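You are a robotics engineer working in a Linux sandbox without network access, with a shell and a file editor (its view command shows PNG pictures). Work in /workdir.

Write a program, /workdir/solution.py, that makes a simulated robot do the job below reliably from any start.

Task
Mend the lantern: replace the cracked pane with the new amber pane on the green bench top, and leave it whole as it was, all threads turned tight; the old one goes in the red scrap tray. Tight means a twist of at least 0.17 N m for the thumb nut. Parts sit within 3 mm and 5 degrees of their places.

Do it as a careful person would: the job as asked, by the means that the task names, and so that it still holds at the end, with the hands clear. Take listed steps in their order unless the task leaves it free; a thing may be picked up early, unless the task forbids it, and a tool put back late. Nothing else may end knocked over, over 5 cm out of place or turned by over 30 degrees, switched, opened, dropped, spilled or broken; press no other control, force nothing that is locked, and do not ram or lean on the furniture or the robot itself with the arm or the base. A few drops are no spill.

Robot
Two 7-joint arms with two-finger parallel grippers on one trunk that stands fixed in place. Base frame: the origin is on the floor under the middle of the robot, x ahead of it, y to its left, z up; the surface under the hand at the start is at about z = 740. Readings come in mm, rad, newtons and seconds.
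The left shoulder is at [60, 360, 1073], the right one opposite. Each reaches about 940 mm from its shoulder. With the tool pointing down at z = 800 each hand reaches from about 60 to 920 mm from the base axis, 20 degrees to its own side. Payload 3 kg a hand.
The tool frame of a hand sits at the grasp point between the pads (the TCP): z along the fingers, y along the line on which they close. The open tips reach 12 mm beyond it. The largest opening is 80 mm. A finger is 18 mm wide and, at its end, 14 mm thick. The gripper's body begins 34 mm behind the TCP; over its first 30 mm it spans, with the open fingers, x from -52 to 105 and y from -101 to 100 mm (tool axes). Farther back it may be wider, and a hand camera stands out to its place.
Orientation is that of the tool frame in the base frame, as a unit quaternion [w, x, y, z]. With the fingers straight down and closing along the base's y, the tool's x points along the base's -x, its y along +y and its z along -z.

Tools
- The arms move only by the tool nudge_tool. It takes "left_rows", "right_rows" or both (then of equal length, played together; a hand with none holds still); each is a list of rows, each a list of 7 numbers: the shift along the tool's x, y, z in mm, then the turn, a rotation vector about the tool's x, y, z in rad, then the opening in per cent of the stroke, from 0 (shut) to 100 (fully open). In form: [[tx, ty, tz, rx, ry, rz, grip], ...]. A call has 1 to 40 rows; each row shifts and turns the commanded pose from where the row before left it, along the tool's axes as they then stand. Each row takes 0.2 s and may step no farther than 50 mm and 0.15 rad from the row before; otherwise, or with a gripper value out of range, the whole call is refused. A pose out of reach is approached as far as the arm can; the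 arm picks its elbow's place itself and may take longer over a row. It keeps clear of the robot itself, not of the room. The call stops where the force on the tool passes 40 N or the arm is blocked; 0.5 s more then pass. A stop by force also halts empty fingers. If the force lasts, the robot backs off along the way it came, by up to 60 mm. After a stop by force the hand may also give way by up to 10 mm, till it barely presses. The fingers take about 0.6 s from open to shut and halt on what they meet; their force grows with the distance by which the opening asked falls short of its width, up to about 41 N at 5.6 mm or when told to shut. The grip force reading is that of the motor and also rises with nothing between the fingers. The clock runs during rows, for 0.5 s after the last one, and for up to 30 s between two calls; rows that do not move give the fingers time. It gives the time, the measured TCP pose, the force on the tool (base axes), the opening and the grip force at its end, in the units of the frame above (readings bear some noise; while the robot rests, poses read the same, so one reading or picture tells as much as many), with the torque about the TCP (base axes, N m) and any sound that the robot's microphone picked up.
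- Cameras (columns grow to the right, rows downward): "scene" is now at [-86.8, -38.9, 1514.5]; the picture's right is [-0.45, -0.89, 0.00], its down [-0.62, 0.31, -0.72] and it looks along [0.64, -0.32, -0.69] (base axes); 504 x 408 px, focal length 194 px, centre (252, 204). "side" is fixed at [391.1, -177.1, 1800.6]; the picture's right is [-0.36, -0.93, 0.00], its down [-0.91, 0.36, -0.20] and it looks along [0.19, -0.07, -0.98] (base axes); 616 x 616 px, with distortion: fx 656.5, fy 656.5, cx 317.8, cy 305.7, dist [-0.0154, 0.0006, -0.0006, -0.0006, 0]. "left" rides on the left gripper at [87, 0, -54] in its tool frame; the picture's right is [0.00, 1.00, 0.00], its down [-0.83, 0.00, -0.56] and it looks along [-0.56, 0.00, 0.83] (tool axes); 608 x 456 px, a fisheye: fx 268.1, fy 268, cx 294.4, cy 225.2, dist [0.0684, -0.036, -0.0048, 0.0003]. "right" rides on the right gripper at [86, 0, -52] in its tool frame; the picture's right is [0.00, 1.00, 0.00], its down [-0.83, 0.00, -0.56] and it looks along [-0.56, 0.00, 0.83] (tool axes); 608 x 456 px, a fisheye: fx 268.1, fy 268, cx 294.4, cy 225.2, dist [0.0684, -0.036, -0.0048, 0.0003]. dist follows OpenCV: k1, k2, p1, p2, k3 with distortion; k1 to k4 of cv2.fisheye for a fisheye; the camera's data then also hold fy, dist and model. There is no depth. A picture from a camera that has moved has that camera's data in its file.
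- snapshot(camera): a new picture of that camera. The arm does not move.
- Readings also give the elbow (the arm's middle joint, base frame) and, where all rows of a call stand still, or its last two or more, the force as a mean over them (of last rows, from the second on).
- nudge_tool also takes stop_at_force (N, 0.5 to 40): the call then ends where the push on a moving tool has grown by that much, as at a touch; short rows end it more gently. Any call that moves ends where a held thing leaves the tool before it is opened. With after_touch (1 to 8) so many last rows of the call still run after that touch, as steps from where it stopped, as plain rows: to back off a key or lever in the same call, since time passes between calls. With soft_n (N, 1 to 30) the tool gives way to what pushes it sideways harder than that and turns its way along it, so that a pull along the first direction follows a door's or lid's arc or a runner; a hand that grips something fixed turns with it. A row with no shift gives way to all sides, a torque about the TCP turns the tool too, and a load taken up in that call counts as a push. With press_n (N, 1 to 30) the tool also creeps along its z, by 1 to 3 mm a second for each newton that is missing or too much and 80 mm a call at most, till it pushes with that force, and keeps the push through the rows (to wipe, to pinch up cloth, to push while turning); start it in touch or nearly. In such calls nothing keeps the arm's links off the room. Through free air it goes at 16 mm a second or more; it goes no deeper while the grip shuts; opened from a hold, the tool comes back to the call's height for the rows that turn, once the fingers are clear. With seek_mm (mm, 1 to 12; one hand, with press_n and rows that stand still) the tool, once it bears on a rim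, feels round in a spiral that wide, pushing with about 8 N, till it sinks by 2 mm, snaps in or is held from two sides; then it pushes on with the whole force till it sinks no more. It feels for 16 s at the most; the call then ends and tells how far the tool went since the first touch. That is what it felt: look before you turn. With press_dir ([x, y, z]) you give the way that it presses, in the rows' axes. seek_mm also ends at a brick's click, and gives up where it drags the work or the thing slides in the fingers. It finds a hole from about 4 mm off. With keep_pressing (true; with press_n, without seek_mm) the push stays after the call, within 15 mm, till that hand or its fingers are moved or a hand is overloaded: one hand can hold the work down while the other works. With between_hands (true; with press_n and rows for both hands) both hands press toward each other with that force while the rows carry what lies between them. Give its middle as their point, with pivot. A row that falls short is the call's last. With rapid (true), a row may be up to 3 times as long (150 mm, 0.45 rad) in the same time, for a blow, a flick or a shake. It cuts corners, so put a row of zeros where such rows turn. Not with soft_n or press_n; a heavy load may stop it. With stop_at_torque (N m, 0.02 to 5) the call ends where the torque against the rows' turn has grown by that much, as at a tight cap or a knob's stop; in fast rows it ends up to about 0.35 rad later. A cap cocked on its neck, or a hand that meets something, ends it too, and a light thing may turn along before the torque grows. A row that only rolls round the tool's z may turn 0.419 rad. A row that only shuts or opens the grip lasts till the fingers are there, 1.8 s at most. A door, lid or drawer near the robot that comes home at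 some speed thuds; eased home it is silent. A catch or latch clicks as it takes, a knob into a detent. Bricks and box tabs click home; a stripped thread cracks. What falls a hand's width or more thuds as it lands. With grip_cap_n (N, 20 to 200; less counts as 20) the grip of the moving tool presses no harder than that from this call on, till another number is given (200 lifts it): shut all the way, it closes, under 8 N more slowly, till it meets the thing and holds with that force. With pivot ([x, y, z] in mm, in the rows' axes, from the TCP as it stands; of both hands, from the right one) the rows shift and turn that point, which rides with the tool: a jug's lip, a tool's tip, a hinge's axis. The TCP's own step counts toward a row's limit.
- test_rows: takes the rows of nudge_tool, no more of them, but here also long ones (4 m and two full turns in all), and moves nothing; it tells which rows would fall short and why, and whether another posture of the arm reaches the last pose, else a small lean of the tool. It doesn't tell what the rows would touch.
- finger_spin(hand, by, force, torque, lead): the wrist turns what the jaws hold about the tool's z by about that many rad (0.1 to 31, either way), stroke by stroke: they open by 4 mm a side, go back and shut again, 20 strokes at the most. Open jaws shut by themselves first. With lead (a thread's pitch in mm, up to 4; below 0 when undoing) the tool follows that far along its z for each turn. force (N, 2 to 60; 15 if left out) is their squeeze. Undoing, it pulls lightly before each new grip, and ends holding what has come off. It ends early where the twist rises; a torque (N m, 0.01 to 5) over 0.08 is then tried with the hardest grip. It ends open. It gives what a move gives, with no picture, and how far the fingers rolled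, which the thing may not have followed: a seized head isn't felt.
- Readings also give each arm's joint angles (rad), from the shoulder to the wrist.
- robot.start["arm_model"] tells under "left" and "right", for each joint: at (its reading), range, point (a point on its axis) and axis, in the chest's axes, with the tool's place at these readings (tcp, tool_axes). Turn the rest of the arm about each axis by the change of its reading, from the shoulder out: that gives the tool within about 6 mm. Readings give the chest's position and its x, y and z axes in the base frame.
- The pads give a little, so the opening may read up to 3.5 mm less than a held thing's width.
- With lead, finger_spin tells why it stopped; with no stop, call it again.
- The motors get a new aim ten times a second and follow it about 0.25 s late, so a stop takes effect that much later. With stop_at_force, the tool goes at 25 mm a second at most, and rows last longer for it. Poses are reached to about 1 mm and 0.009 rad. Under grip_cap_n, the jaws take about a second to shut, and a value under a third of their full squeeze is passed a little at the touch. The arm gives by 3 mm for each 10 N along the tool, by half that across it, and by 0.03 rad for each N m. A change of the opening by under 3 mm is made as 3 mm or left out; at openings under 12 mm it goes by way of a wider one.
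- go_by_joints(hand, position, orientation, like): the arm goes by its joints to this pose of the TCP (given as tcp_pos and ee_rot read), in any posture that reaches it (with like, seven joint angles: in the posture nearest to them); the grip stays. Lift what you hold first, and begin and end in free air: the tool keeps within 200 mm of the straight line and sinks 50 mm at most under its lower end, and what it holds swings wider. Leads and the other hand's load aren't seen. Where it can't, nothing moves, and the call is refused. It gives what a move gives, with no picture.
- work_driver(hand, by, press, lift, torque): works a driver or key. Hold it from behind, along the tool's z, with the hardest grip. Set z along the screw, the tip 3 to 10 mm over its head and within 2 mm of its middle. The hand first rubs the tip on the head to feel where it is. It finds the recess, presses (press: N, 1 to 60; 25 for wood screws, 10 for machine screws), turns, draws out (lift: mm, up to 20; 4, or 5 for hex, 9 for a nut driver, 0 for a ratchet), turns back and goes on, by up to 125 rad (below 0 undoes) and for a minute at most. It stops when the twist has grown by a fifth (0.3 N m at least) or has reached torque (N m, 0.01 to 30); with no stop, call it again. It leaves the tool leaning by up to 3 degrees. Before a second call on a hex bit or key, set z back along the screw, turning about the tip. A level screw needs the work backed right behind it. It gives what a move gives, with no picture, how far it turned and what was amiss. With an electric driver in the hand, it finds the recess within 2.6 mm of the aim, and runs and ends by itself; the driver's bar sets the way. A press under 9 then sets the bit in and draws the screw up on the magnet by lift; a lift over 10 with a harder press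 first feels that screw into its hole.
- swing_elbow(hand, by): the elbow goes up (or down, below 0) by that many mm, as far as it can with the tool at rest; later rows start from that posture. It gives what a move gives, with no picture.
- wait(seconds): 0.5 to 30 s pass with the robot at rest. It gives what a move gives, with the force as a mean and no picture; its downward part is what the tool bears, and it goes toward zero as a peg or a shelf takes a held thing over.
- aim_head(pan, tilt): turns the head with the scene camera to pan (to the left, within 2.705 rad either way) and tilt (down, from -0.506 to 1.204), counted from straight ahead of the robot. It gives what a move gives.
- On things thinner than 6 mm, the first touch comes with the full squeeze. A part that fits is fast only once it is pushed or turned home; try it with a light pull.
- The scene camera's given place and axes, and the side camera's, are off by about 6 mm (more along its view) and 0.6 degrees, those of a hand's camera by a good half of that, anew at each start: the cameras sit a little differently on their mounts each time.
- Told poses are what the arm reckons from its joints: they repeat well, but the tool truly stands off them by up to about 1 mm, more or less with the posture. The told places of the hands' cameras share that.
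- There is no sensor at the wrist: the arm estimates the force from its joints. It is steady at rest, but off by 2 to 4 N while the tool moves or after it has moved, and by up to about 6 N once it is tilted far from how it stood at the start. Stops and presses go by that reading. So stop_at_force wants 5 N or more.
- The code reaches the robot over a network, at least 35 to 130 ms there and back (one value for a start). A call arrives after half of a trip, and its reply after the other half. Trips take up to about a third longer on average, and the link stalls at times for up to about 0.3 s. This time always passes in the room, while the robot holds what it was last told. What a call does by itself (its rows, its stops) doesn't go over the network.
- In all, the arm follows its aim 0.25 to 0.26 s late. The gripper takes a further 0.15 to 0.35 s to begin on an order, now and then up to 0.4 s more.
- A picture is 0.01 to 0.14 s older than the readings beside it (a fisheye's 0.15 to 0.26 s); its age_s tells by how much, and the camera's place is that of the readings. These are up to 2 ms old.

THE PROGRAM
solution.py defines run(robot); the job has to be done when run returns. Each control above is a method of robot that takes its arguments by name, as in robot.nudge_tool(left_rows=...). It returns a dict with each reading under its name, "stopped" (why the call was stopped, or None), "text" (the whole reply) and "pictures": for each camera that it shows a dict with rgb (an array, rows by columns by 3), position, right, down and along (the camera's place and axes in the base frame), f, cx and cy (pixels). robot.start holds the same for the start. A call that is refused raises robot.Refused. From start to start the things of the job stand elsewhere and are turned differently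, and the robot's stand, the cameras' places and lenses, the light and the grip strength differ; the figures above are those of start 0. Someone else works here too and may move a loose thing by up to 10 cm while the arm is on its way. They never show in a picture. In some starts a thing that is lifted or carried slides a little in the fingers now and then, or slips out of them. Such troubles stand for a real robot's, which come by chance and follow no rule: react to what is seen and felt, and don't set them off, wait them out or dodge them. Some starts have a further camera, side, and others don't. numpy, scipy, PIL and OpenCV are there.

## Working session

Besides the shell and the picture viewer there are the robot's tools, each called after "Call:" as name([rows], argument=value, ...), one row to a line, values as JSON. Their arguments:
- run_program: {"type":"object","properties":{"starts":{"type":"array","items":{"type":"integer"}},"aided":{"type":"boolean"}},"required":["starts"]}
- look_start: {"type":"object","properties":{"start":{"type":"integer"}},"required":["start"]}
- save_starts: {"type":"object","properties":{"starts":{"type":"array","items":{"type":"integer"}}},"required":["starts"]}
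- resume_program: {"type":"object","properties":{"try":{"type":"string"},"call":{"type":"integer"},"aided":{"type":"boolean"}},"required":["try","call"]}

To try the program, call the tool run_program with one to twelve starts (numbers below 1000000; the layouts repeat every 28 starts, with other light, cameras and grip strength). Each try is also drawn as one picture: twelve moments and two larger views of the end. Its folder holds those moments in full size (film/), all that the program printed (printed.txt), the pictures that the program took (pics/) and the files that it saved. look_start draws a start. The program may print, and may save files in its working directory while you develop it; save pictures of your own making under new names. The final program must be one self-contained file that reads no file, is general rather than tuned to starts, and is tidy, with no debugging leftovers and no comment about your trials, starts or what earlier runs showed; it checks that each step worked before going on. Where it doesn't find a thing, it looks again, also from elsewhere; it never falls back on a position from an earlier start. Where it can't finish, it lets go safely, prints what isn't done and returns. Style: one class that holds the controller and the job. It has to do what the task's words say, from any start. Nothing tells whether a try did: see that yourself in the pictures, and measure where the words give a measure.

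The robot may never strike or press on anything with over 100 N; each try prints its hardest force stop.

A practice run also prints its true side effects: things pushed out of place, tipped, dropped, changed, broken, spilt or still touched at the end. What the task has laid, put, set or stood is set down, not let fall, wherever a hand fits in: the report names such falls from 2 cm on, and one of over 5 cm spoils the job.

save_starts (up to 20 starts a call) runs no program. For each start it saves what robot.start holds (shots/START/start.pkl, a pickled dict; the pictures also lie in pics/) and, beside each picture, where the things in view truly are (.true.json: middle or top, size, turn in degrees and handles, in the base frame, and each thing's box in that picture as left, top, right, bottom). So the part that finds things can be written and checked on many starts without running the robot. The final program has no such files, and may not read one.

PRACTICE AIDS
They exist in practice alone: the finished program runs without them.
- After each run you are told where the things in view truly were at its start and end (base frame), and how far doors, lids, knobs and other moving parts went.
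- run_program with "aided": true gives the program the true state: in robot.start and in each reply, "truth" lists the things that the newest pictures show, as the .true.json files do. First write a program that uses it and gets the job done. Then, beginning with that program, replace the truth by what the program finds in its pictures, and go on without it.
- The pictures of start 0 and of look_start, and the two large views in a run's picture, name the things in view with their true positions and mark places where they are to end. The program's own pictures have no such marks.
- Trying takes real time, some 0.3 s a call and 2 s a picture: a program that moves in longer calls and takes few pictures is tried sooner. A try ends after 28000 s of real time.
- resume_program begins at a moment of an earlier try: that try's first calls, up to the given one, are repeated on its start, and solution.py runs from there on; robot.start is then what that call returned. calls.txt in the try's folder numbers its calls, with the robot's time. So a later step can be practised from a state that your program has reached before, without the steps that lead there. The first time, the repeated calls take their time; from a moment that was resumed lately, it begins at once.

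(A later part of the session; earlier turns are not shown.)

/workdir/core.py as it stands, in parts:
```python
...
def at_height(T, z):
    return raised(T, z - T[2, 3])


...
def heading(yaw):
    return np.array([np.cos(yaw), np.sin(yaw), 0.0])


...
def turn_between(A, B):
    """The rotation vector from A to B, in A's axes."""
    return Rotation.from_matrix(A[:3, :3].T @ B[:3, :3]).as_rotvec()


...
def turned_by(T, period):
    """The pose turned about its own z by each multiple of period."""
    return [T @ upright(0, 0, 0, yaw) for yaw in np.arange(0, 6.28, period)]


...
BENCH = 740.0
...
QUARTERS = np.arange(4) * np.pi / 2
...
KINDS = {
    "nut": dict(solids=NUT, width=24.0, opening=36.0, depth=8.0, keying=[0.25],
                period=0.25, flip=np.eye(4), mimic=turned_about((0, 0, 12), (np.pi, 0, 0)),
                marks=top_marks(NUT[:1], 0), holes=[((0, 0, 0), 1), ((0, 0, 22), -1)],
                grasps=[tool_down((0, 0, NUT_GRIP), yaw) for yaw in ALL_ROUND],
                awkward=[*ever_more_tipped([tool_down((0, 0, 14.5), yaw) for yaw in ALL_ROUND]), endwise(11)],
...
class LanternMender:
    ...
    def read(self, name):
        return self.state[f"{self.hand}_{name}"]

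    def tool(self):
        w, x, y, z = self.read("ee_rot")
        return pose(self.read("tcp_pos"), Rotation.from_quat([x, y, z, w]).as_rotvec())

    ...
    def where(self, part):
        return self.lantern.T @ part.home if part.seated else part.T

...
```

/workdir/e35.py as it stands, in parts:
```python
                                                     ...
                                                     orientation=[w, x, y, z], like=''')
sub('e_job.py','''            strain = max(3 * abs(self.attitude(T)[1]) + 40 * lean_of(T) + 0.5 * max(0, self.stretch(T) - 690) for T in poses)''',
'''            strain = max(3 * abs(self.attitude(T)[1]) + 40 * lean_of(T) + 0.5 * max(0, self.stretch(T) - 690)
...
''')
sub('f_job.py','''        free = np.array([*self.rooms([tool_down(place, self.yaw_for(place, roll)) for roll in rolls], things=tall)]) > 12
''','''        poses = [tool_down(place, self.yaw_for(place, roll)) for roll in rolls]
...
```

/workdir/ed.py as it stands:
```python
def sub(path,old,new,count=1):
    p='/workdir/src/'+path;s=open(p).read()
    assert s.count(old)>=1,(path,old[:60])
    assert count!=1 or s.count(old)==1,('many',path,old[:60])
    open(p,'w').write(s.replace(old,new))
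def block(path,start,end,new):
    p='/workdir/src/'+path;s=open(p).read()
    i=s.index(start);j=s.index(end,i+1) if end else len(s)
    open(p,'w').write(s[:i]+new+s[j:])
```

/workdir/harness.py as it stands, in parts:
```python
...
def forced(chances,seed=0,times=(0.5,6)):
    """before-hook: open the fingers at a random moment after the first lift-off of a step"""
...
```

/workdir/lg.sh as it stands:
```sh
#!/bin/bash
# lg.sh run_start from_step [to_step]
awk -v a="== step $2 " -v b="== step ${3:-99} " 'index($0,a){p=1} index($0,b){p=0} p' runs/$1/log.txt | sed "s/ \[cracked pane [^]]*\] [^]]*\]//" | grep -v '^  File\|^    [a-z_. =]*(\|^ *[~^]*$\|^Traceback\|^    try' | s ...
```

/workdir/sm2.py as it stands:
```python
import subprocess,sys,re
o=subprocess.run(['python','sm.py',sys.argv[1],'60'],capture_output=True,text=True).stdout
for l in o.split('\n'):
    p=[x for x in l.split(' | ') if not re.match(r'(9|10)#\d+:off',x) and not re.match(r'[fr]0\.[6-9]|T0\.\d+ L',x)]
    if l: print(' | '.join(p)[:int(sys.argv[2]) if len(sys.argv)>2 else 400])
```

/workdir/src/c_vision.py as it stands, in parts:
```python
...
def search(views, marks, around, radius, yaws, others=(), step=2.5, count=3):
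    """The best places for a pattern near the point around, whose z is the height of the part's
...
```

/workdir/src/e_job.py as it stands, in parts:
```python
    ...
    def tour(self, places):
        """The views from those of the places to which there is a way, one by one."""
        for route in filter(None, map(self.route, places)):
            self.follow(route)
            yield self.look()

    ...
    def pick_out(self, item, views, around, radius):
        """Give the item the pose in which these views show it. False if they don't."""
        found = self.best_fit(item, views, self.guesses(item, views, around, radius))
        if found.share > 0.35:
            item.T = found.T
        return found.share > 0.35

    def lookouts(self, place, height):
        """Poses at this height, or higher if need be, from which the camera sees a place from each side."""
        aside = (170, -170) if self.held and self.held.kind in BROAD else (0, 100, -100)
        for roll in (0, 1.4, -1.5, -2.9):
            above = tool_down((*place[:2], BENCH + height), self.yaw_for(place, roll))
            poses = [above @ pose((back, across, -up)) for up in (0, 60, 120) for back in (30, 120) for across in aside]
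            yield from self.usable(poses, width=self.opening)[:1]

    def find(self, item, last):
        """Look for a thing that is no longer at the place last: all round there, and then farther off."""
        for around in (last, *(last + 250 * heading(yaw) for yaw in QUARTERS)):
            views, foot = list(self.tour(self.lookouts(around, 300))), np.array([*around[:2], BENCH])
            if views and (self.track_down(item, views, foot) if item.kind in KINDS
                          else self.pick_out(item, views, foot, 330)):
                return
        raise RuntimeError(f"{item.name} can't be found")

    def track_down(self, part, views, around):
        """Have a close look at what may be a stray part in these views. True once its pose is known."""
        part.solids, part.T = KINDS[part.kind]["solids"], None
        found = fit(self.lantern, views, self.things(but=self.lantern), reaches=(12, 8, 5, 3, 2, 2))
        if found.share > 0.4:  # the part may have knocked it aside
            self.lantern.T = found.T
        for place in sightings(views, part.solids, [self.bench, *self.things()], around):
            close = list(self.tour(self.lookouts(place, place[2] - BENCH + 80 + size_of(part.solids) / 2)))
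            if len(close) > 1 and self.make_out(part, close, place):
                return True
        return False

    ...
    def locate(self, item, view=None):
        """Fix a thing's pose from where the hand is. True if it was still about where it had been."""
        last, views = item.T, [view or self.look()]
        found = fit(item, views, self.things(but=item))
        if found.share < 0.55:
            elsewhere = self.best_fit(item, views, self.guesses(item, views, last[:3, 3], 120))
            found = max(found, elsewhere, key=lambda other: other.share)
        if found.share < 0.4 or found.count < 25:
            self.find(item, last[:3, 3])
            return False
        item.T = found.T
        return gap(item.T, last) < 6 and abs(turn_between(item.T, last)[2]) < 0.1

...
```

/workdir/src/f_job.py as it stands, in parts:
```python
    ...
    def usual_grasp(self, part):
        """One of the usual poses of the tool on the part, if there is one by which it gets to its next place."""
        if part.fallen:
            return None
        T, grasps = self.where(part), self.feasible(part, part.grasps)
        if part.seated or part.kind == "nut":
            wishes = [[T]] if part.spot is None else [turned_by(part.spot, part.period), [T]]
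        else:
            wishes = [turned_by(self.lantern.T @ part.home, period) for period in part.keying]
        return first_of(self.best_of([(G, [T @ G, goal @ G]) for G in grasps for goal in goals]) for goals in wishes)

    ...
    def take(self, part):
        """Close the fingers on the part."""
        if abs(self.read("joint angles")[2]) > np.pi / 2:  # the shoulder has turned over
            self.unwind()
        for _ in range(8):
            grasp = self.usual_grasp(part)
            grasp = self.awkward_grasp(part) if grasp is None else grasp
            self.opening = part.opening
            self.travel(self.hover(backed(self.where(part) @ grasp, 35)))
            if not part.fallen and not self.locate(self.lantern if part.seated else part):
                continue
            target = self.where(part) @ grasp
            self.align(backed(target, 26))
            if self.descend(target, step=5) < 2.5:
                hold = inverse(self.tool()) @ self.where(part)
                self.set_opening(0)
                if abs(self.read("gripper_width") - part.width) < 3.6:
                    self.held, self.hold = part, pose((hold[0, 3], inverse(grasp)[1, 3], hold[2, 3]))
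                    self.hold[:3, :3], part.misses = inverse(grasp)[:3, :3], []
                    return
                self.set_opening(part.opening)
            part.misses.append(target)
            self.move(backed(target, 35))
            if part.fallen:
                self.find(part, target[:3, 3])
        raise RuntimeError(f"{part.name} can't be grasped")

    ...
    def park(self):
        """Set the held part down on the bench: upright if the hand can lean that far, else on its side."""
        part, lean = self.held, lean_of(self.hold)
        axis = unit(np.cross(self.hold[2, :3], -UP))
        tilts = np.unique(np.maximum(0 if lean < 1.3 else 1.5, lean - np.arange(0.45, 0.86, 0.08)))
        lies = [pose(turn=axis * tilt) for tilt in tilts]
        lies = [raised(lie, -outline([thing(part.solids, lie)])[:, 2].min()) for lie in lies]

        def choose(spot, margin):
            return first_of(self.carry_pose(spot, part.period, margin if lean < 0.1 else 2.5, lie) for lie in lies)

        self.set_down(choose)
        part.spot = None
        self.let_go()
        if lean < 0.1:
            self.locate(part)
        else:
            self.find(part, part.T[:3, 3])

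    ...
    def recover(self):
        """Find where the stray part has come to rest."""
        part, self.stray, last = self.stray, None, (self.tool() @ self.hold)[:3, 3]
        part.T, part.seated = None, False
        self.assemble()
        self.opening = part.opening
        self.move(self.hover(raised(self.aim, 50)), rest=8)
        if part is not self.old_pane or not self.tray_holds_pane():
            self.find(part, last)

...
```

```bash
cd /workdir && grep -n "self.find(" src/*.py && cat > e36.py <<'EOF'
from ed import *
block('e_job.py','    def find(self, item, last):','    def track_down(self','''    def find(self, item, last):
        """Look for a thing that is no longer at the pose last: all round there, and then farther off.
        Half a turn doesn't show, so it is taken to have turned the shorter way."""
        for offset in (0, *(250 * heading(yaw) for yaw in QUARTERS)):
            around = at_height(last, BENCH)[:3, 3] + offset
            views = list(self.tour(self.lookouts(around, 300)))
            if views and (self.track_down(item, views, around) if item.kind in KINDS
                          else self.pick_out(item, views, around, 330)):
                if item.T is not None:
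                    item.T = min(turned_by(item.T, np.pi), key=lambda T: np.linalg.norm(turn_between(T, last)))
                return
        raise RuntimeError(f"{item.name} can't be found")

''')
sub('e_job.py','self.find(item, last[:3, 3])','self.find(item, last)')
sub('f_job.py','self.find(part, target[:3, 3])','self.find(part, part.T)')
sub('f_job.py','self.find(part, part.T[:3, 3])','self.find(part, part.T)')
sub('f_job.py','self.stray, None, (self.tool() @ self.hold)[:3, 3]','self.stray, None, self.tool() @ self.hold')
EOF
python e36.py && ./build.sh; grep -n "def lookouts" -A8 src/e_job.py
```

```text
src/e_job.py:126:            self.find(item, last[:3, 3])
src/f_job.py:62:                self.find(part, target[:3, 3])
src/f_job.py:172:            self.find(part, part.T[:3, 3])
src/f_job.py:418:            self.find(part, last)
61:    def lookouts(self, place, height):
62-        """Poses at this height, or higher if need be, from which the camera sees a place from each side."""
63-        aside = (170, -170) if self.held and self.held.kind in BROAD else (0, 100, -100)
64-        for roll in (0, 1.4, -1.5, -2.9):
65-            above = tool_down((*place[:2], BENCH + height), self.yaw_for(place, roll))
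66-            poses = [above @ pose((back, across, -up)) for up in (0, 60, 120) for back in (30, 120) for across in aside]
67-            yield from self.usable(poses, width=self.opening)[:1]
68-
69-    def find(self, item, last):
```

```bash
cd /workdir && cat > e37.py <<'EOF'
from ed import *
sub('f_job.py','''            if part.fallen:
                self.find(part, part.T)''','''            if part.fallen:
                self.find(part, self.where(part))''')
sub('e_job.py','''part.solids, part.T = KINDS[part.kind]["solids"], None''','''part.solids, part.T, part.fallen = KINDS[part.kind]["solids"], None, False''')
EOF
python e37.py && ./build.sh; cp stub.py solution.py
```

```text
(no output)
```

Call:
run_program(starts=[248,249,250,251,252,253,254,255,256,257,258,259], aided=true)

```text
start 248: the program ran to its end; ended at 779 s after 429 calls; force stops 0; side effects: none; picture: runs/072_start248/film.png
truly, at the start (base frame, mm): white lantern middle [707.0, 69.0, 807.0], turned -74.0 degrees; amber pane middle [693.0, 119.0, 795.0], turned 16.0 degrees; amber pane middle [722.0, 19.0, 795.0], turned 16.0 degrees; amber pane middle [902.0, -25.0, 791.0], turned -45.0 degrees; lantern frame middle [707.0, 69.0, 847.0], turned -74.0 degrees; lantern roof middle [707.0, 69.0, 878.0], turned -74.0 degrees; thumb nut middle [643.0, 105.0, 871.0], turned -74.0 degrees; thumb nut middle [772.0, 34.0, 871.0], turned -74.0 degrees; cracked pane middle [657.0, 55.0, 795.0], turned -74.0 degrees; red scrap tray top [813.0, -134.0, 744.0], turned -45.0 degrees; leaflet middle [741.0, 317.0, 885.0], turned -51.0 degrees; red scrap tray middle [813.0, -134.0, 752.0], turned -45.0 degrees
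truly, at the end (base frame, mm): white lantern middle [708.0, 71.0, 807.0], turned -76.0 degrees; amber pane middle [720.0, 19.0, 795.0], turned 14.0 degrees; amber pane middle [658.0, 58.0, 795.0], turned 104.0 degrees; lantern frame middle [708.0, 71.0, 847.0], turned -76.0 degrees; lantern roof middle [708.0, 71.0, 878.0], turned -76.0 degrees; thumb nut middle [646.0, 109.0, 871.0], turned 37.0 degrees; thumb nut middle [771.0, 32.0, 871.0], turned 61.0 degrees; cracked pane middle [811.0, -132.0, 746.0], turned -120.0 degrees; red scrap tray top [813.0, -134.0, 744.0], turned -45.0 degrees
The lantern is mended.

start 249: the program ran to its end; ended at 759 s after 396 calls; force stops 0; side effects: none; picture: runs/072_start249/film.png
truly, at the start (base frame, mm): white lantern middle [425.0, -257.0, 807.0], turned -140.0 degrees; amber pane middle [458.0, -297.0, 795.0], turned -140.0 degrees; amber pane middle [465.0, -223.0, 795.0], turned -50.0 degrees; amber pane middle [385.0, -290.0, 795.0], turned -50.0 degrees; amber pane middle [520.0, -605.0, 791.0], turned -90.0 degrees; lantern frame middle [425.0, -257.0, 847.0], turned -140.0 degrees; lantern roof middle [425.0, -257.0, 878.0], turned -140.0 degrees; thumb nut middle [432.0, -183.0, 871.0], turned -140.0 degrees; thumb nut middle [418.0, -330.0, 871.0], turned -140.0 degrees; cracked pane middle [392.0, -217.0, 795.0], turned -140.0 degrees; red scrap tray top [380.0, -620.0, 744.0], turned -90.0 degrees; light switch rocker middle [785.0, 150.0, 1193.0], turned to 7.0 degrees (shut -7.0, open 7.0); leaflet middle [673.0, -138.0, 885.0], turned -79.0 degrees; red scrap tray middle [380.0, -620.0, 752.0], turned -90.0 degrees
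truly, at the end (base frame, mm): white lantern middle [425.0, -255.0, 807.0], turned -140.0 degrees; amber pane middle [458.0, -294.0, 795.0], turned -140.0 degrees; amber pane middle [465.0, -222.0, 795.0], turned -50.0 degrees; amber pane middle [384.0, -288.0, 795.0], turned -50.0 degrees; amber pane middle [391.0, -215.0, 795.0], turned 40.0 degrees; lantern frame middle [424.0, -255.0, 847.0], turned -140.0 degrees; lantern roof middle [424.0, -255.0, 878.0], turned -140.0 degrees; thumb nut middle [431.0, -182.0, 871.0], turned -101.0 degrees; thumb nut middle [418.0, -328.0, 871.0], turned -82.0 degrees; cracked pane middle [380.0, -624.0, 746.0], turned 165.0 degrees; red scrap tray top [380.0, -620.0, 744.0], turned -90.0 degrees
truly, parts that move: light switch rocker turns from -7 (shut) to 7 (open) degrees: 7 at the start, 7 to 7 on the way, 7 at the end
The lantern is mended.

start 250: the program ran to its end; ended at 762 s after 414 calls; force stops 0; side effects: none; picture: runs/072_start250/film.png
truly, at the start (base frame, mm): white lantern middle [591.0, 123.0, 807.0], turned -80.0 degrees; amber pane middle [642.0, 132.0, 795.0], turned -80.0 degrees; amber pane middle [582.0, 175.0, 795.0], turned 10.0 degrees; amber pane middle [599.0, 72.0, 795.0], turned 10.0 degrees; amber pane middle [866.0, -60.0, 791.0], turned -45.0 degrees; lantern frame middle [591.0, 123.0, 847.0], turned -80.0 degrees; lantern roof middle [591.0, 123.0, 878.0], turned -80.0 degrees; thumb nut middle [531.0, 166.0, 871.0], turned -80.0 degrees; thumb nut middle [650.0, 81.0, 871.0], turned -80.0 degrees; cracked pane middle [539.0, 115.0, 795.0], turned -80.0 degrees; red scrap tray top [718.0, -108.0, 744.0], turned 179.0 degrees; leaflet middle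 [667.0, 392.0, 885.0], turned -49.0 degrees; red scrap tray middle [718.0, -108.0, 752.0], turned 179.0 degrees
truly, at the end (base frame, mm): white lantern middle [591.0, 124.0, 807.0], turned -83.0 degrees; amber pane middle [643.0, 130.0, 795.0], turned -83.0 degrees; amber pane middle [597.0, 72.0, 795.0], turned 7.0 degrees; amber pane middle [540.0, 117.0, 795.0], turned -83.0 degrees; lantern frame middle [591.0, 124.0, 847.0], turned -83.0 degrees; lantern roof middle [591.0, 124.0, 878.0], turned -83.0 degrees; thumb nut middle [534.0, 169.0, 871.0], turned 25.0 degrees; thumb nut middle [649.0, 78.0, 871.0], turned 47.0 degrees; cracked pane middle [718.0, -108.0, 746.0], turned -15.0 degrees; red scrap tray top [718.0, -104.0, 744.0], turned 179.0 degrees; leaflet middle [667.0, 392.0, 885.0], turned -49.0 degrees
The lantern is mended.

start 251: the program ran to its end; ended at 822 s after 462 calls; force stops 0; side effects: none; picture: runs/072_start251/film.png
truly, at the start (base frame, mm): white lantern middle [586.0, -203.0, 807.0], turned -22.0 degrees; amber pane middle [605.0, -155.0, 795.0], turned -22.0 degrees; amber pane middle [538.0, -184.0, 795.0], turned 68.0 degrees; amber pane middle [620.0, -505.0, 791.0], turned -90.0 degrees; lantern frame middle [586.0, -203.0, 847.0], turned -22.0 degrees; lantern roof middle [586.0, -203.0, 878.0], turned -22.0 degrees; thumb nut middle [518.0, -232.0, 871.0], turned -22.0 degrees; thumb nut middle [654.0, -174.0, 871.0], turned -22.0 degrees; cracked pane middle [566.0, -251.0, 795.0], turned -22.0 degrees; red scrap tray top [484.0, -415.0, 744.0], turned 152.0 degrees; leaflet middle [784.0, -89.0, 885.0], turned -92.0 degrees; red scrap tray middle [484.0, -415.0, 752.0],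 turned 152.0 degrees; light switch rocker middle [885.0, 250.0, 1193.0], turned to 7.0 degrees (shut -7.0, open 7.0)
truly, at the end (base frame, mm): white lantern middle [584.0, -202.0, 807.0], turned -24.0 degrees; amber pane middle [605.0, -154.0, 795.0], turned -24.0 degrees; amber pane middle [536.0, -180.0, 795.0], turned 66.0 degrees; amber pane middle [562.0, -249.0, 795.0], turned -24.0 degrees; lantern frame middle [584.0, -202.0, 847.0], turned -24.0 degrees; lantern roof middle [585.0, -202.0, 878.0], turned -24.0 degrees; thumb nut middle [515.0, -228.0, 871.0], turned 1.0 degrees; thumb nut middle [653.0, -176.0, 871.0], turned 149.0 degrees; cracked pane middle [479.0, -424.0, 746.0], turned -28.0 degrees; red scrap tray top [484.0, -415.0, 744.0], turned 152.0 degrees; red scrap tray middle [484.0, -415.0, 752.0], turned 152.0 degrees
truly, parts that move: light switch rocker turns from -7 (shut) to 7 (open) degrees: 7 at the start, 7 to 7 on the way, 7 at the end
The lantern is mended.

start 252: the program ran to its end; ended at 995 s after 636 calls; force stops 0; side effects: none; picture: runs/072_start252/film.png
truly, at the start (base frame, mm): white lantern middle [621.0, -303.0, 807.0], turned -50.0 degrees; amber pane middle [588.0, -264.0, 795.0], turned 40.0 degrees; amber pane middle [620.0, -505.0, 791.0], turned -90.0 degrees; lantern frame middle [621.0, -303.0, 847.0], turned -50.0 degrees; lantern roof middle [621.0, -303.0, 878.0], turned -50.0 degrees; thumb nut middle [548.0, -297.0, 871.0], turned -50.0 degrees; thumb nut middle [695.0, -309.0, 871.0], turned -50.0 degrees; cracked pane middle [582.0, -337.0, 795.0], turned -50.0 degrees; red scrap tray top [480.0, -520.0, 744.0], turned -90.0 degrees; red scrap tray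 middle [480.0, -520.0, 752.0], turned -90.0 degrees; leaflet middle [815.0, -152.0, 885.0], turned -93.0 degrees
truly, at the end (base frame, mm): white lantern middle [625.0, -299.0, 807.0], turned -52.0 degrees; amber pane middle [592.0, -258.0, 795.0], turned 38.0 degrees; amber pane middle [584.0, -331.0, 795.0], turned -52.0 degrees; lantern frame middle [625.0, -299.0, 847.0], turned -52.0 degrees; lantern roof middle [625.0, -299.0, 878.0], turned -52.0 degrees; thumb nut middle [552.0, -290.0, 871.0], turned -32.0 degrees; thumb nut middle [698.0, -308.0, 871.0], turned 159.0 degrees; cracked pane middle [481.0, -522.0, 746.0], turned -15.0 degrees; red scrap tray top [480.0, -520.0, 744.0], turned -90.0 degrees; red scrap tray middle [480.0, -520.0, 752.0], turned -90.0 degrees
The lantern is mended.

start 253: the program ran to its end; ended at 794 s after 421 calls; force stops 0; side effects: none; picture: runs/072_start253/film.png
truly, at the start (base frame, mm): white lantern middle [561.0, -233.0, 807.0], turned -142.0 degrees; amber pane middle [593.0, -273.0, 795.0], turned -142.0 degrees; amber pane middle [520.0, -265.0, 795.0], turned -52.0 degrees; amber pane middle [620.0, -555.0, 791.0], turned -90.0 degrees; lantern frame middle [561.0, -233.0, 847.0], turned -142.0 degrees; lantern roof middle [561.0, -233.0, 878.0], turned -142.0 degrees; thumb nut middle [569.0, -160.0, 871.0], turned -142.0 degrees; thumb nut middle [552.0, -306.0, 871.0], turned -142.0 degrees; cracked pane middle [528.0, -192.0, 795.0], turned -142.0 degrees; red scrap tray top [480.0, -570.0, 744.0], turned -90.0 degrees; leaflet middle [772.0, -77.0, 885.0], turned -89.0 degrees; red scrap tray middle [480.0, -570.0, 752.0], turned -90.0 degrees
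truly, at the end (base frame, mm): white lantern middle [557.0, -228.0, 807.0], turned -146.0 degrees; amber pane middle [587.0, -271.0, 795.0], turned -146.0 degrees; amber pane middle [514.0, -257.0, 795.0], turned -56.0 degrees; amber pane middle [528.0, -186.0, 795.0], turned 34.0 degrees; lantern frame middle [557.0, -228.0, 847.0], turned -146.0 degrees; lantern roof middle [557.0, -228.0, 878.0], turned -146.0 degrees; thumb nut middle [571.0, -156.0, 871.0], turned -107.0 degrees; thumb nut middle [543.0, -301.0, 871.0], turned -84.0 degrees; cracked pane middle [479.0, -574.0, 746.0], turned 165.0 degrees; red scrap tray top [480.0, -570.0, 744.0], turned -90.0 degrees
The lantern is mended.

start 254: the program ran to its end; ended at 729 s after 384 calls; force stops 0; side effects: none; picture: runs/072_start254/film.png
truly, at the start (base frame, mm): white lantern middle [512.0, -215.0, 807.0], turned -75.0 degrees; amber pane middle [562.0, -202.0, 795.0], turned -75.0 degrees; amber pane middle [498.0, -165.0, 795.0], turned 15.0 degrees; amber pane middle [525.0, -266.0, 795.0], turned 15.0 degrees; amber pane middle [620.0, -555.0, 791.0], turned -90.0 degrees; lantern frame middle [512.0, -215.0, 847.0], turned -75.0 degrees; lantern roof middle [512.0, -215.0, 878.0], turned -75.0 degrees; thumb nut middle [448.0, -178.0, 871.0], turned -75.0 degrees; thumb nut middle [575.0, -252.0, 871.0], turned -75.0 degrees; cracked pane middle [461.0, -229.0, 795.0], turned -75.0 degrees; red scrap tray top [477.0, -440.0, 744.0], turned 138.0 degrees; red scrap tray middle [477.0, -440.0, 752.0], turned 138.0 degrees; leaflet middle [712.0, -220.0, 885.0], turned -85.0 degrees
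truly, at the end (base frame, mm): white lantern middle [513.0, -213.0, 807.0], turned -79.0 degrees; amber pane middle [565.0, -202.0, 795.0], turned -79.0 degrees; amber pane middle [502.0, -161.0, 795.0], turned 11.0 degrees; amber pane middle [462.0, -223.0, 795.0], turned -79.0 degrees; lantern frame middle [513.0, -213.0, 847.0], turned -79.0 degrees; lantern roof middle [513.0, -213.0, 878.0], turned -79.0 degrees; thumb nut middle [452.0, -172.0, 871.0], turned -57.0 degrees; thumb nut middle [574.0, -253.0, 871.0], turned -59.0 degrees; cracked pane middle [470.0, -446.0, 746.0], turned -42.0 degrees; red scrap tray top [477.0, -440.0, 744.0], turned 138.0 degrees; red scrap tray middle [477.0, -440.0, 752.0], turned 138.0 degrees
The lantern is mended.

start 255: the program ran to its end; ended at 847 s after 428 calls; force stops 0; side effects: none; picture: runs/072_start255/film.png
truly, at the start (base frame, mm): white lantern middle [443.0, -189.0, 807.0], turned -93.0 degrees; amber pane middle [446.0, -137.0, 795.0], turned -3.0 degrees; amber pane middle [441.0, -241.0, 795.0], turned -3.0 degrees; amber pane middle [520.0, -605.0, 791.0], turned -90.0 degrees; lantern frame middle [443.0, -189.0, 847.0], turned -93.0 degrees; lantern roof middle [443.0, -189.0, 878.0], turned -93.0 degrees; thumb nut middle [394.0, -135.0, 871.0], turned -93.0 degrees; thumb nut middle [493.0, -244.0, 871.0], turned -93.0 degrees; cracked pane middle [391.0, -187.0, 795.0], turned -93.0 degrees; red scrap tray top [502.0, -452.0, 744.0], turned 9.0 degrees; leaflet middle [696.0, -161.0, 885.0], turned -93.0 degrees; red scrap tray middle [502.0, -452.0, 752.0], turned 9.0 degrees; light switch rocker middle [785.0, 150.0, 1193.0], turned to 7.0 degrees (shut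 -7.0, open 7.0)
truly, at the end (base frame, mm): white lantern middle [444.0, -191.0, 807.0], turned -95.0 degrees; amber pane middle [449.0, -140.0, 795.0], turned -5.0 degrees; amber pane middle [440.0, -243.0, 795.0], turned -5.0 degrees; amber pane middle [393.0, -187.0, 795.0], turned 85.0 degrees; lantern frame middle [444.0, -191.0, 847.0], turned -95.0 degrees; lantern roof middle [445.0, -191.0, 878.0], turned -95.0 degrees; thumb nut middle [397.0, -135.0, 871.0], turned -119.0 degrees; thumb nut middle [492.0, -247.0, 871.0], turned -88.0 degrees; cracked pane middle [506.0, -448.0, 746.0], turned 159.0 degrees; red scrap tray top [502.0, -452.0, 744.0], turned 9.0 degrees; red scrap tray middle [502.0, -452.0, 752.0], turned 9.0 degrees
truly, parts that move: light switch rocker turns from -7 (shut) to 7 (open) degrees: 7 at the start, 7 to 7 on the way, 7 at the end
The lantern is mended.

start 256: the program ran to its end; ended at 758 s after 393 calls; force stops 0; side effects: none; picture: runs/072_start256/film.png
truly, at the start (base frame, mm): white lantern middle [613.0, 298.0, 807.0], turned -113.0 degrees; amber pane middle [593.0, 250.0, 795.0], turned -23.0 degrees; amber pane middle [866.0, 81.0, 791.0], turned -45.0 degrees; lantern frame middle [613.0, 298.0, 847.0], turned -113.0 degrees; lantern roof middle [613.0, 298.0, 878.0], turned -113.0 degrees; thumb nut middle [585.0, 366.0, 871.0], turned -113.0 degrees; thumb nut middle [641.0, 230.0, 871.0], turned -113.0 degrees; cracked pane middle [565.0, 318.0, 795.0], turned -113.0 degrees; red scrap tray top [742.0, 50.0, 744.0], turned -133.0 degrees; leaflet middle [742.0, 419.0, 885.0], turned -46.0 degrees
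truly, at the end (base frame, mm): white lantern middle [614.0, 301.0, 807.0], turned -115.0 degrees; amber pane middle [592.0, 254.0, 795.0], turned -25.0 degrees; amber pane middle [566.0, 323.0, 795.0], turned -115.0 degrees; lantern frame middle [614.0, 301.0, 847.0], turned -115.0 degrees; lantern roof middle [614.0, 301.0, 878.0], turned -115.0 degrees; thumb nut middle [589.0, 370.0, 871.0], turned -32.0 degrees; thumb nut middle [640.0, 232.0, 871.0], turned -6.0 degrees; cracked pane middle [742.0, 48.0, 746.0], turned -28.0 degrees; red scrap tray top [742.0, 50.0, 744.0], turned -133.0 degrees
The lantern is mended.

start 257: the program ran to its end; ended at 853 s after 430 calls; force stops 0; side effects: none; picture: runs/072_start257/film.png
truly, at the start (base frame, mm): white lantern middle [610.0, 149.0, 807.0], turned -65.0 degrees; amber pane middle [588.0, 196.0, 795.0], turned 25.0 degrees; amber pane middle [632.0, 101.0, 795.0], turned 25.0 degrees; amber pane middle [866.0, -60.0, 791.0], turned -45.0 degrees; lantern frame middle [610.0, 149.0, 847.0], turned -65.0 degrees; lantern roof middle [610.0, 149.0, 878.0], turned -65.0 degrees; thumb nut middle [541.0, 174.0, 871.0], turned -65.0 degrees; thumb nut middle [679.0, 123.0, 871.0], turned -65.0 degrees; cracked pane middle [563.0, 127.0, 795.0], turned -65.0 degrees; red scrap tray top [694.0, -102.0, 744.0], turned 130.0 degrees; red scrap tray middle [694.0, -102.0, 752.0], turned 130.0 degrees; leaflet middle [682.0, 389.0, 885.0], turned -41.0 degrees
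truly, at the end (base frame, mm): white lantern middle [610.0, 150.0, 807.0], turned -67.0 degrees; amber pane middle [631.0, 103.0, 795.0], turned 23.0 degrees; amber pane middle [562.0, 130.0, 795.0], turned -67.0 degrees; lantern frame middle [610.0, 150.0, 847.0], turned -67.0 degrees; lantern roof middle [610.0, 151.0, 878.0], turned -67.0 degrees; thumb nut middle [542.0, 178.0, 871.0], turned 44.0 degrees; thumb nut middle [679.0, 123.0, 871.0], turned 47.0 degrees; cracked pane middle [689.0, -106.0, 746.0], turned -51.0 degrees; red scrap tray top [691.0, -105.0, 744.0], turned 129.0 degrees; leaflet middle [682.0, 389.0, 885.0], turned -41.0 degrees
The lantern is mended.

start 258: the program ran to its end; ended at 724 s after 383 calls; force stops 0; side effects: none; picture: runs/072_start258/film.png
truly, at the start (base frame, mm): white lantern middle [635.0, -247.0, 807.0], turned -119.0 degrees; amber pane middle [661.0, -201.0, 795.0], turned -29.0 degrees; amber pane middle [610.0, -292.0, 795.0], turned -29.0 degrees; amber pane middle [620.0, -555.0, 791.0], turned -90.0 degrees; lantern frame middle [635.0, -247.0, 847.0], turned -119.0 degrees; lantern roof middle [635.0, -247.0, 878.0], turned -119.0 degrees; thumb nut middle [615.0, -176.0, 871.0], turned -119.0 degrees; thumb nut middle [655.0, -317.0, 871.0], turned -119.0 degrees; cracked pane middle [590.0, -221.0, 795.0], turned -119.0 degrees; red scrap tray top [483.0, -490.0, 744.0], turned -20.0 degrees; red scrap tray middle [483.0, -490.0, 752.0], turned -20.0 degrees; leaflet middle [825.0, -91.0, 885.0], turned -90.0 degrees
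truly, at the end (base frame, mm): white lantern middle [633.0, -247.0, 807.0], turned -121.0 degrees; amber pane middle [660.0, -203.0, 795.0], turned -31.0 degrees; amber pane middle [606.0, -292.0, 795.0], turned -31.0 degrees; amber pane middle [588.0, -221.0, 795.0], turned 59.0 degrees; lantern frame middle [633.0, -247.0, 847.0], turned -121.0 degrees; lantern roof middle [633.0, -247.0, 878.0], turned -121.0 degrees; thumb nut middle [615.0, -176.0, 871.0], turned -154.0 degrees; thumb nut middle [650.0, -319.0, 871.0], turned -154.0 degrees; cracked pane middle [479.0, -500.0, 746.0], turned 159.0 degrees; red scrap tray top [483.0, -490.0, 744.0], turned -20.0 degrees; red scrap tray middle [483.0, -490.0, 752.0], turned -20.0 degrees
truly, parts that move: light switch rocker turns from -7 (shut) to 7 (open) degrees: 7 at the start, 7 to 7 on the way, 7 at the end
The lantern is mended.

start 259: the program ran to its end; ended at 755 s after 403 calls; force stops 0; side effects: none; picture: runs/072_start259/film.png
truly, at the start (base frame, mm): white lantern middle [422.0, -163.0, 807.0], turned -131.0 degrees; amber pane middle [456.0, -124.0, 795.0], turned -41.0 degrees; amber pane middle [387.0, -202.0, 795.0], turned -41.0 degrees; amber pane middle [520.0, -505.0, 791.0], turned -90.0 degrees; lantern frame middle [422.0, -163.0, 847.0], turned -131.0 degrees; lantern roof middle [422.0, -163.0, 878.0], turned -131.0 degrees; thumb nut middle [417.0, -89.0, 871.0], turned -131.0 degrees; thumb nut middle [426.0, -236.0, 871.0], turned -131.0 degrees; cracked pane middle [382.0, -129.0, 795.0], turned -131.0 degrees; red scrap tray top [392.0, -396.0, 744.0], turned 174.0 degrees; leaflet middle [686.0, -42.0, 885.0], turned -93.0 degrees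; red scrap tray middle [392.0, -396.0, 752.0], turned 174.0 degrees
truly, at the end (base frame, mm): white lantern middle [422.0, -159.0, 807.0], turned -130.0 degrees; amber pane middle [456.0, -119.0, 795.0], turned -40.0 degrees; amber pane middle [388.0, -198.0, 795.0], turned -40.0 degrees; amber pane middle [383.0, -125.0, 795.0], turned 50.0 degrees; lantern frame middle [422.0, -159.0, 847.0], turned -131.0 degrees; lantern roof middle [422.0, -159.0, 878.0], turned -131.0 degrees; thumb nut middle [416.0, -85.0, 871.0], turned -93.0 degrees; thumb nut middle [428.0, -232.0, 871.0], turned -69.0 degrees; cracked pane middle [375.0, -399.0, 746.0], turned 99.0 degrees; red scrap tray top [392.0, -396.0, 744.0], turned 174.0 degrees; red scrap tray middle [392.0, -396.0, 752.0], turned 174.0 degrees
The lantern is mended.
```

```bash
cd /workdir && python sm2.py 072 250; for s in 252; do grep -c "< dragged" runs/072_start$s/log.txt; grep "^== " runs/072_start$s/log.txt; done; cat tq2.py | head -40; cat probe.py
```

```text
start248 T0.70 L0.70 | p0.45
start249 p0.82
start250 T0.55 L0.55 | p0.64 | 8#207:off [-0.19 0.1 -4.41] tilt 2 0
start251 p0.91
start252 p0.95
start253 6#165:seek | p0.80
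start254 4#121:off [ 0.77 -0.19 -3.93] tilt 0 0 | p0.57
start255 p0.49 | 8#191:Astray('the roof slipped out of the fingers') put_on pick_up lift | r0.33 | 8#208:roof z764 e0.8 t0/0 q1.55
start256 T0.30 L0.30 | 6#177:seek | p0.73
start257 5#133:Astray('the cracked pane slipped out of the fingers') scrap_old_pa | 5#142:trayF | p0.80 | 5#158:pane z796 e357.3 t0/0 q0.98 S | p0.91
start258 p0.77 | 7#175:off [ 0.02 -0.43 -6.81] tilt 1 0
start259 3#104:off [-0.2 -0.35 -3.5 ] tilt 0 0 | 5#134:off [ -9.13 -2.06 -12.28] tilt 38 38 | p0.45
113
== step 0 find the things call 0 t 0 real 0 cpu 1
== step 1 take off the first nut call 29 t 49 real 92 cpu 18
== step 2 take off the second nut call 113 t 239 real 266 cpu 22
== step 3 take off the roof call 147 t 336 real 356 cpu 25
== step 4 take off the frame call 161 t 360 real 378 cpu 27
== step 5 put the cracked pane in the tray call 176 t 385 real 398 cpu 29
== step 6 put in the new pane call 201 t 426 real 429 cpu 31
== step 7 put on the frame call 217 t 454 real 456 cpu 32
== step 8 put on the roof call 236 t 482 real 481 cpu 35
== step 9 screw on the first nut call 252 t 506 real 500 cpu 36
== step 10 screw on the second nut call 395 t 693 real 846 cpu 78
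== step 11 draw back call 635 t 990 real 1281 cpu 131
== end call 636 t 995 real 1283 cpu 131
import glob,re,sys,numpy as np
allp=[]
for f in sorted(sum([glob.glob(f'runs/{r}_*/log.txt') for r in sys.argv[1:]],[])):
    t=open(f).read()
    for b in t.split('@ start')[1:]:
        b='@ start'+b.split('> let_go')[0]
        R=[(m[0],*map(float,m[1:])) for m in re.findall(r'@ (\w+) hand (\S+) nut (\S+) lan (\S+) rel (\S+) nz \S+ z (\S+) Mz (\S+)',b)]
        idle=np.median([float(x) for x in re.findall(r"stop_at_torque': 0.4.*?Mz(\S+)",b)] or 0)
        w=lambda r:(R[0][4]-r[4]+180)%360-180
        P=[r for r in R if r[0]=='pull'];X=[r for r in R if r[0]=='P18']
        d=[float(x) for x in re.findall(r'< dragged (\S+)',b)]
        print(f.split('/')[1][9:],'D' if d and d[-1]>.04 else 'S',len(P),'drift',int(P[0][3]-R[0][3]),'drag',int(P[-1][3]-P[0][3]),'w',*[f'{w(r):.0f}' for r in P[-3:]],'Mz',*[f'{(r[6]-idle)*100:.0f}' for r in P[-4:]])
        allp+=[(w(r),r[6]-idle,w(r)-w(q)) for q,r in zip(P,P[1:])]
A=np.array(allp)
for lo in range(-30,90,6):
    s=A[(A[:,0]>=lo)&(A[:,0]<lo+6)]
    if len(s): print(lo,len(s),s[:,1].mean().round(2),s[:,1].std().round(2),'adv',s[:,2].mean().round(1))
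import sys;sys.path.insert(0,"/workdir")
import harness,twist
def run(robot):
    harness.run(robot,before=twist.probe(()))
```

```bash
cd /workdir && cat twist.py | head -40; W=150 ./lg.sh 072_start252 10 11 | sed 's/ q7 .*E\[[^]]*\]//' | grep -v "snap" | sed -n '10,60p' | cut -c1-140
```

```text
import sys;sys.path.insert(0,"/workdir")
import harness
from harness import *
def probe(extra=((10,6),(18,6),(18,6))):
  def before(m):
    P=m.robot;p0=m.press_round;s0=m.screw_down
    def state(tag):
        o=P.r.snapshot(camera=m.hand);P.n+=1;P.snaps+=1;T=o['truth'];c=m.tool()[:3,3]
        n=min([t for t in T if 'nut' in t['name']],key=lambda t:np.linalg.norm(t['centre']-c));L=[t for t in T if t['name']=='white lantern'][0]
        log(f"@ {tag} hand {np.degrees(m.yaw(m.tool())):.0f} nut {n['yaw']:.0f} lan {L['yaw']:.0f} rel {(n['yaw']-L['yaw'])%360:.0f} nz {n['centre'][2]:.0f} z {c[2]:.1f} Mz {m.read('moment')[2]} Fz {m.read('contact_force')[2]}")
    def press_round(angle,**k):
        r=p0(angle,**k)
        if angle<.11: state('pull')
        return r
    def screw_down():
        place=at_height(m.tool()@m.hold,BENCH+SEAT['nut']+NUT_GRIP)[:3,3];low,high=m.stroke_range(place)
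        state('start');s0();log('@ EXIT')
        for f,n in extra:
            m.grip_anew(place,high);state('regrip')
            for _ in range(n):
                y=m.yaw(m.aim);m.play(m.rolling(m.aim[:3,3],y,y-PULL),press_n=f);state(f'P{f}')
    m.press_round=press_round;m.screw_down=screw_down
  return before
  #401 [704] 5  p[502.5, -376.0, 790.4] F[-1.0, 0.2, -1.1] Mz-0.14 w23.7
 > seat
  #402 [708] 15  p[698.6, -311.4, 935.8] F[-0.3, -1.2, -1.2] Mz-0.07 w23.5
 > check_hold 
    fit nut 1v share 0.87 n62 (698.7,-311.8,921.1 -171.9 tilt0.2) moved[-0.07 -0.48  0.12] err[ 0.77 -1.85  0.1 ] -14.9
    hold [-0.13 -0.47 14.7 ] [0.0, 0.0, -0.033]
    fit white lantern 1v share 0.72 n108 (624.3,-305.7,740.0 131.2) moved[-0.96 -0.31  0.  ] err[ 1.31 -1.7   0.  ] 0.2
  #404 [710] 4  p[697.6, -310.5, 897.5] F[0.4, 0.6, -0.3] Mz0.02 w23.5
 > lower  
  #405 [712] 8 SF p[697.6, -310.5, 886.7] F[-1.4, -1.3, 0.5] Mz0.14 w23.5 row 8: forc
  #406 [713] 3 SF p[697.5, -310.7, 880.7] F[0.8, 0.4, -2.0] Mz-0.04 w23.5
  #407 [714] 2 SF p[697.5, -310.7, 880.7] F[-2.1, -0.2, 4.2] Mz-0.05 w23.5
 < lower True
 > screw_down
 > stroke_range 
 < stroke_range [np.float64(2.5181060985616206), np.float64(3.768106098561616)]
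  #408 [716] 5  p[698.0, -311.1, 883.8] F[-0.7, 0.2, 0.6] Mz-0.03 w35.6
  #409 [717] 2  p[697.9, -311.3, 881.5] F[-0.6, 0.1, 0.5] Mz0.11 w23.8
  #410 [719] 4 {'press_n': 10, 'stop_at_torque': 0.4} p[698.1, -310.8, 881.3] F[-3.1, 0.0, 8.8] Mz0.0 w23.7 q7 0.682 Q[0.13, 0.51, -0.06, 1.
  #411 [721] 7  p[697.3, -311.7, 881.8] F[-0.6, -0.2, 0.0] Mz-0.06 w35.7
  #412 [722] 2  p[697.8, -311.2, 880.5] F[-0.1, -0.1, 1.5] Mz-0.12 w24.4
  #413 [724] 4 {'press_n': 10, 'stop_at_torque': 0.4} p[698.1, -310.1, 880.5] F[-4.0, -1.9, 9.9] Mz0.03 w24.4 q7 0.679 Q[0.14, 0.51, -0.07, 
  #414 [726] 7  p[698.1, -311.0, 881.7] F[-0.5, -0.9, 0.2] Mz-0.02 w36.3
  #415 [728] 2  p[698.1, -310.8, 880.8] F[0.4, -0.2, -0.2] Mz0.01 w23.2
  #416 [730] 4 {'press_n': 10, 'stop_at_torque': 0.4} p[698.2, -310.4, 880.6] F[-4.4, 0.5, 9.4] Mz-0.09 w23.2 q7 0.668 Q[0.14, 0.52, -0.07, 
  #417 [732] 7  p[697.3, -310.5, 881.3] F[-0.7, -0.7, 0.5] Mz0.1 w36.3
  #418 [733] 2  p[698.6, -311.5, 880.1] F[0.7, 0.9, 0.1] Mz0.11 w24.4
  #419 [735] 4 {'press_n': 10, 'stop_at_torque': 0.4} p[698.7, -310.8, 880.1] F[-4.5, 2.1, 10.3] Mz-0.08 w24.4 q7 0.668 Q[0.15, 0.52, -0.08,
  #420 [737] 7  p[698.3, -311.3, 880.9] F[-0.9, -0.3, -0.2] Mz-0.03 w36.3
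  #421 [738] 2  p[698.2, -311.5, 880.9] F[1.0, 0.3, -0.2] Mz-0.04 w23.9
  #422 [740] 4 {'press_n': 10, 'stop_at_torque': 0.4} p[698.5, -310.3, 881.0] F[-3.6, 0.9, 10.8] Mz-0.11 w23.9 q7 0.663 Q[0.15, 0.52, -0.08,
  #423 [742] 7  p[698.1, -311.8, 880.3] F[-1.0, -0.3, 1.0] Mz-0.06 w35.8
  #424 [744] 2  p[697.8, -310.6, 881.0] F[1.8, 0.2, -0.5] Mz-0.17 w23.7
  #425 [746] 4 {'press_n': 10, 'stop_at_torque': 0.4} p[698.1, -308.9, 880.9] F[-0.8, 0.5, 9.9] Mz0.03 w23.7 q7 0.66 Q[0.16, 0.51, -0.09, 1.
  #426 [748] 7  p[697.0, -311.0, 880.7] F[0.1, 0.1, 0.1] Mz-0.07 w35.6
  #427 [749] 2  p[698.4, -310.8, 881.1] F[-0.1, 1.1, 0.1] Mz-0.01 w24.4
  #428 [751] 4 {'press_n': 10, 'stop_at_torque': 0.4} p[698.4, -309.8, 880.9] F[-3.4, 0.3, 9.7] Mz0.04 w24.4 q7 0.663 Q[0.17, 0.52, -0.09, 1
  #429 [753] 7  p[698.2, -311.2, 880.8] F[-1.3, 0.0, -0.5] Mz-0.11 w36.4
  #430 [754] 2  p[697.7, -310.9, 880.4] F[-0.5, -0.9, 0.9] Mz-0.11 w23.2
  #431 [756] 4 {'press_n': 10, 'stop_at_torque': 0.4} p[698.0, -309.0, 880.4] F[-3.8, -0.5, 9.4] Mz0.06 w23.2 q7 0.661 Q[0.17, 0.52, -0.1, 1
  #432 [758] 7  p[697.3, -310.3, 880.5] F[-0.7, 0.5, 0.9] Mz-0.06 w36.3
  #433 [760] 2  p[697.9, -311.6, 879.5] F[-0.7, -0.5, 0.8] Mz-0.12 w24.4
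  #434 [761] 4 {'press_n': 10, 'stop_at_torque': 0.4} p[698.3, -309.4, 879.6] F[-4.3, 3.0, 10.2] Mz-0.07 w24.4 q7 0.658 Q[0.17, 0.52, -0.1, 
  #435 [763] 7  p[697.8, -311.1, 880.2] F[0.0, -0.3, -0.9] Mz-0.03 w36.3
  #436 [765] 2  p[698.3, -311.1, 879.4] F[0.6, -1.1, 0.1] Mz-0.07 w23.9
  #437 [766] 4 {'press_n': 10, 'stop_at_torque': 0.4} p[698.5, -309.2, 879.2] F[-0.6, 1.7, 9.2] Mz0.0 w23.9 q7 0.653 Q[0.17, 0.52, -0.1, 1.8
  #438 [768] 7  p[698.0, -311.0, 879.6] F[-0.2, -0.4, -0.9] Mz-0.08 w35.8
  #439 [770] 2  p[697.9, -311.5, 879.6] F[0.9, 0.2, 1.1] Mz-0.02 w23.8
  #440 [771] 4 {'press_n': 10, 'stop_at_torque': 0.4} p[698.4, -309.2, 879.4] F[-2.6, 3.4, 7.8] Mz-0.01 w23.7 q7 0.649 Q[0.17, 0.52, -0.1, 1
  #441 [773] 7  p[698.1, -311.3, 880.2] F[-0.7, 0.1, 0.4] Mz-0.01 w35.7
  #442 [775] 2  p[698.0, -311.7, 879.2] F[0.5, -0.9, -0.2] Mz-0.04 w24.4
```

```bash
cd /workdir && cat > t54.py <<'EOF'
import re,sys
t=open(f'runs/{sys.argv[1]}/log.txt').read()
for b in t.split('> screw_down')[1:]:
    b=b.split('> let_go')[0];out=[]
    for l in b.split('\n'):
        m=re.search(r"\{'press_n': 10(.*?)\} p\[\S+ \S+ (\S+)\] F\S+ \S+ \S+ Mz(\S+)",l)
        if m: out.append(('L' if m.group(1) else 'p')+f"{float(m.group(3))*100:.0f}"+('!' if 'row ' in l else '')+(f"@{float(m.group(2))-875.5:.0f}" if m.group(1) else ''))
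        m=re.match(r' < dragged (\S+)',l)
        if m and abs(float(m.group(1)))>.02: out.append(f'D{m.group(1)}')
        if re.search(r'w3[56]\.\d q7',l): out.append('|')
    print(' '.join(out));print()
EOF
python t54.py 072_start252
```

```text
| L2@5 | L-1@4 | L3@4 | L7@3 | L0@3 | L-11@2 | L-3@1 | L-6@1 p4 p2 p-12 p3 | p1 p-2 p0 p-1 p-5 p-6 p0 p3 p15 p5 p12 p14 p9 p19 p6 p28 p52 p51 p28 p18 p17 p3 p1 p27 p51 p33 p33 p32 p21 p24 | p9 p16 p35 p49 p23 p3 p17 p-1 p28 p45 p18 p28 p20 p7 p17

| L0@6 | L3@5 | L-9@5 | L-8@5 | L-11@6 | L3@5 | L4@5 | L6@5 | L-7@4 | L0@4 | L-1@4 | L6@3 | L2@3 | L-6@4 | L-9@2 | L1@2 | L1@3 | L8@3 | L-8@2 | L0@2 | L-12@2 | L6@2 | L-11@1 | L-2@2 | L-2@0 | L-10@1 | L0@0 | L-2@-0 | L0@0 | L-4@0 D0.022 p-11 p-7 p1 p1 p-5 p-6 p4 | p17 p14 p23 p21 p29 p24 p13 p8 p3 p12 p24 p44 | p17 p-5 p2 p18 p20 p39 p43 p34 p40 p11 p8 | p26 p-13 p6 p23 p21 p26 p38 p37 p35 p10 p10 p-3 | p20 p14 p9 p21 p28 p15 p34 p36 p42 p26 p18 p8 | p29 p16 p10 p25 p51 p26 p26 p43
```

```bash
cd /workdir && cat > solution.py <<'EOF'
import sys;sys.path.insert(0,"/workdir")
import harness
def run(robot):
    harness.run(robot,until=6,before=harness.forced({6:1.0},times=(0.8,3.2)))
EOF
```

```text
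(no output)
```

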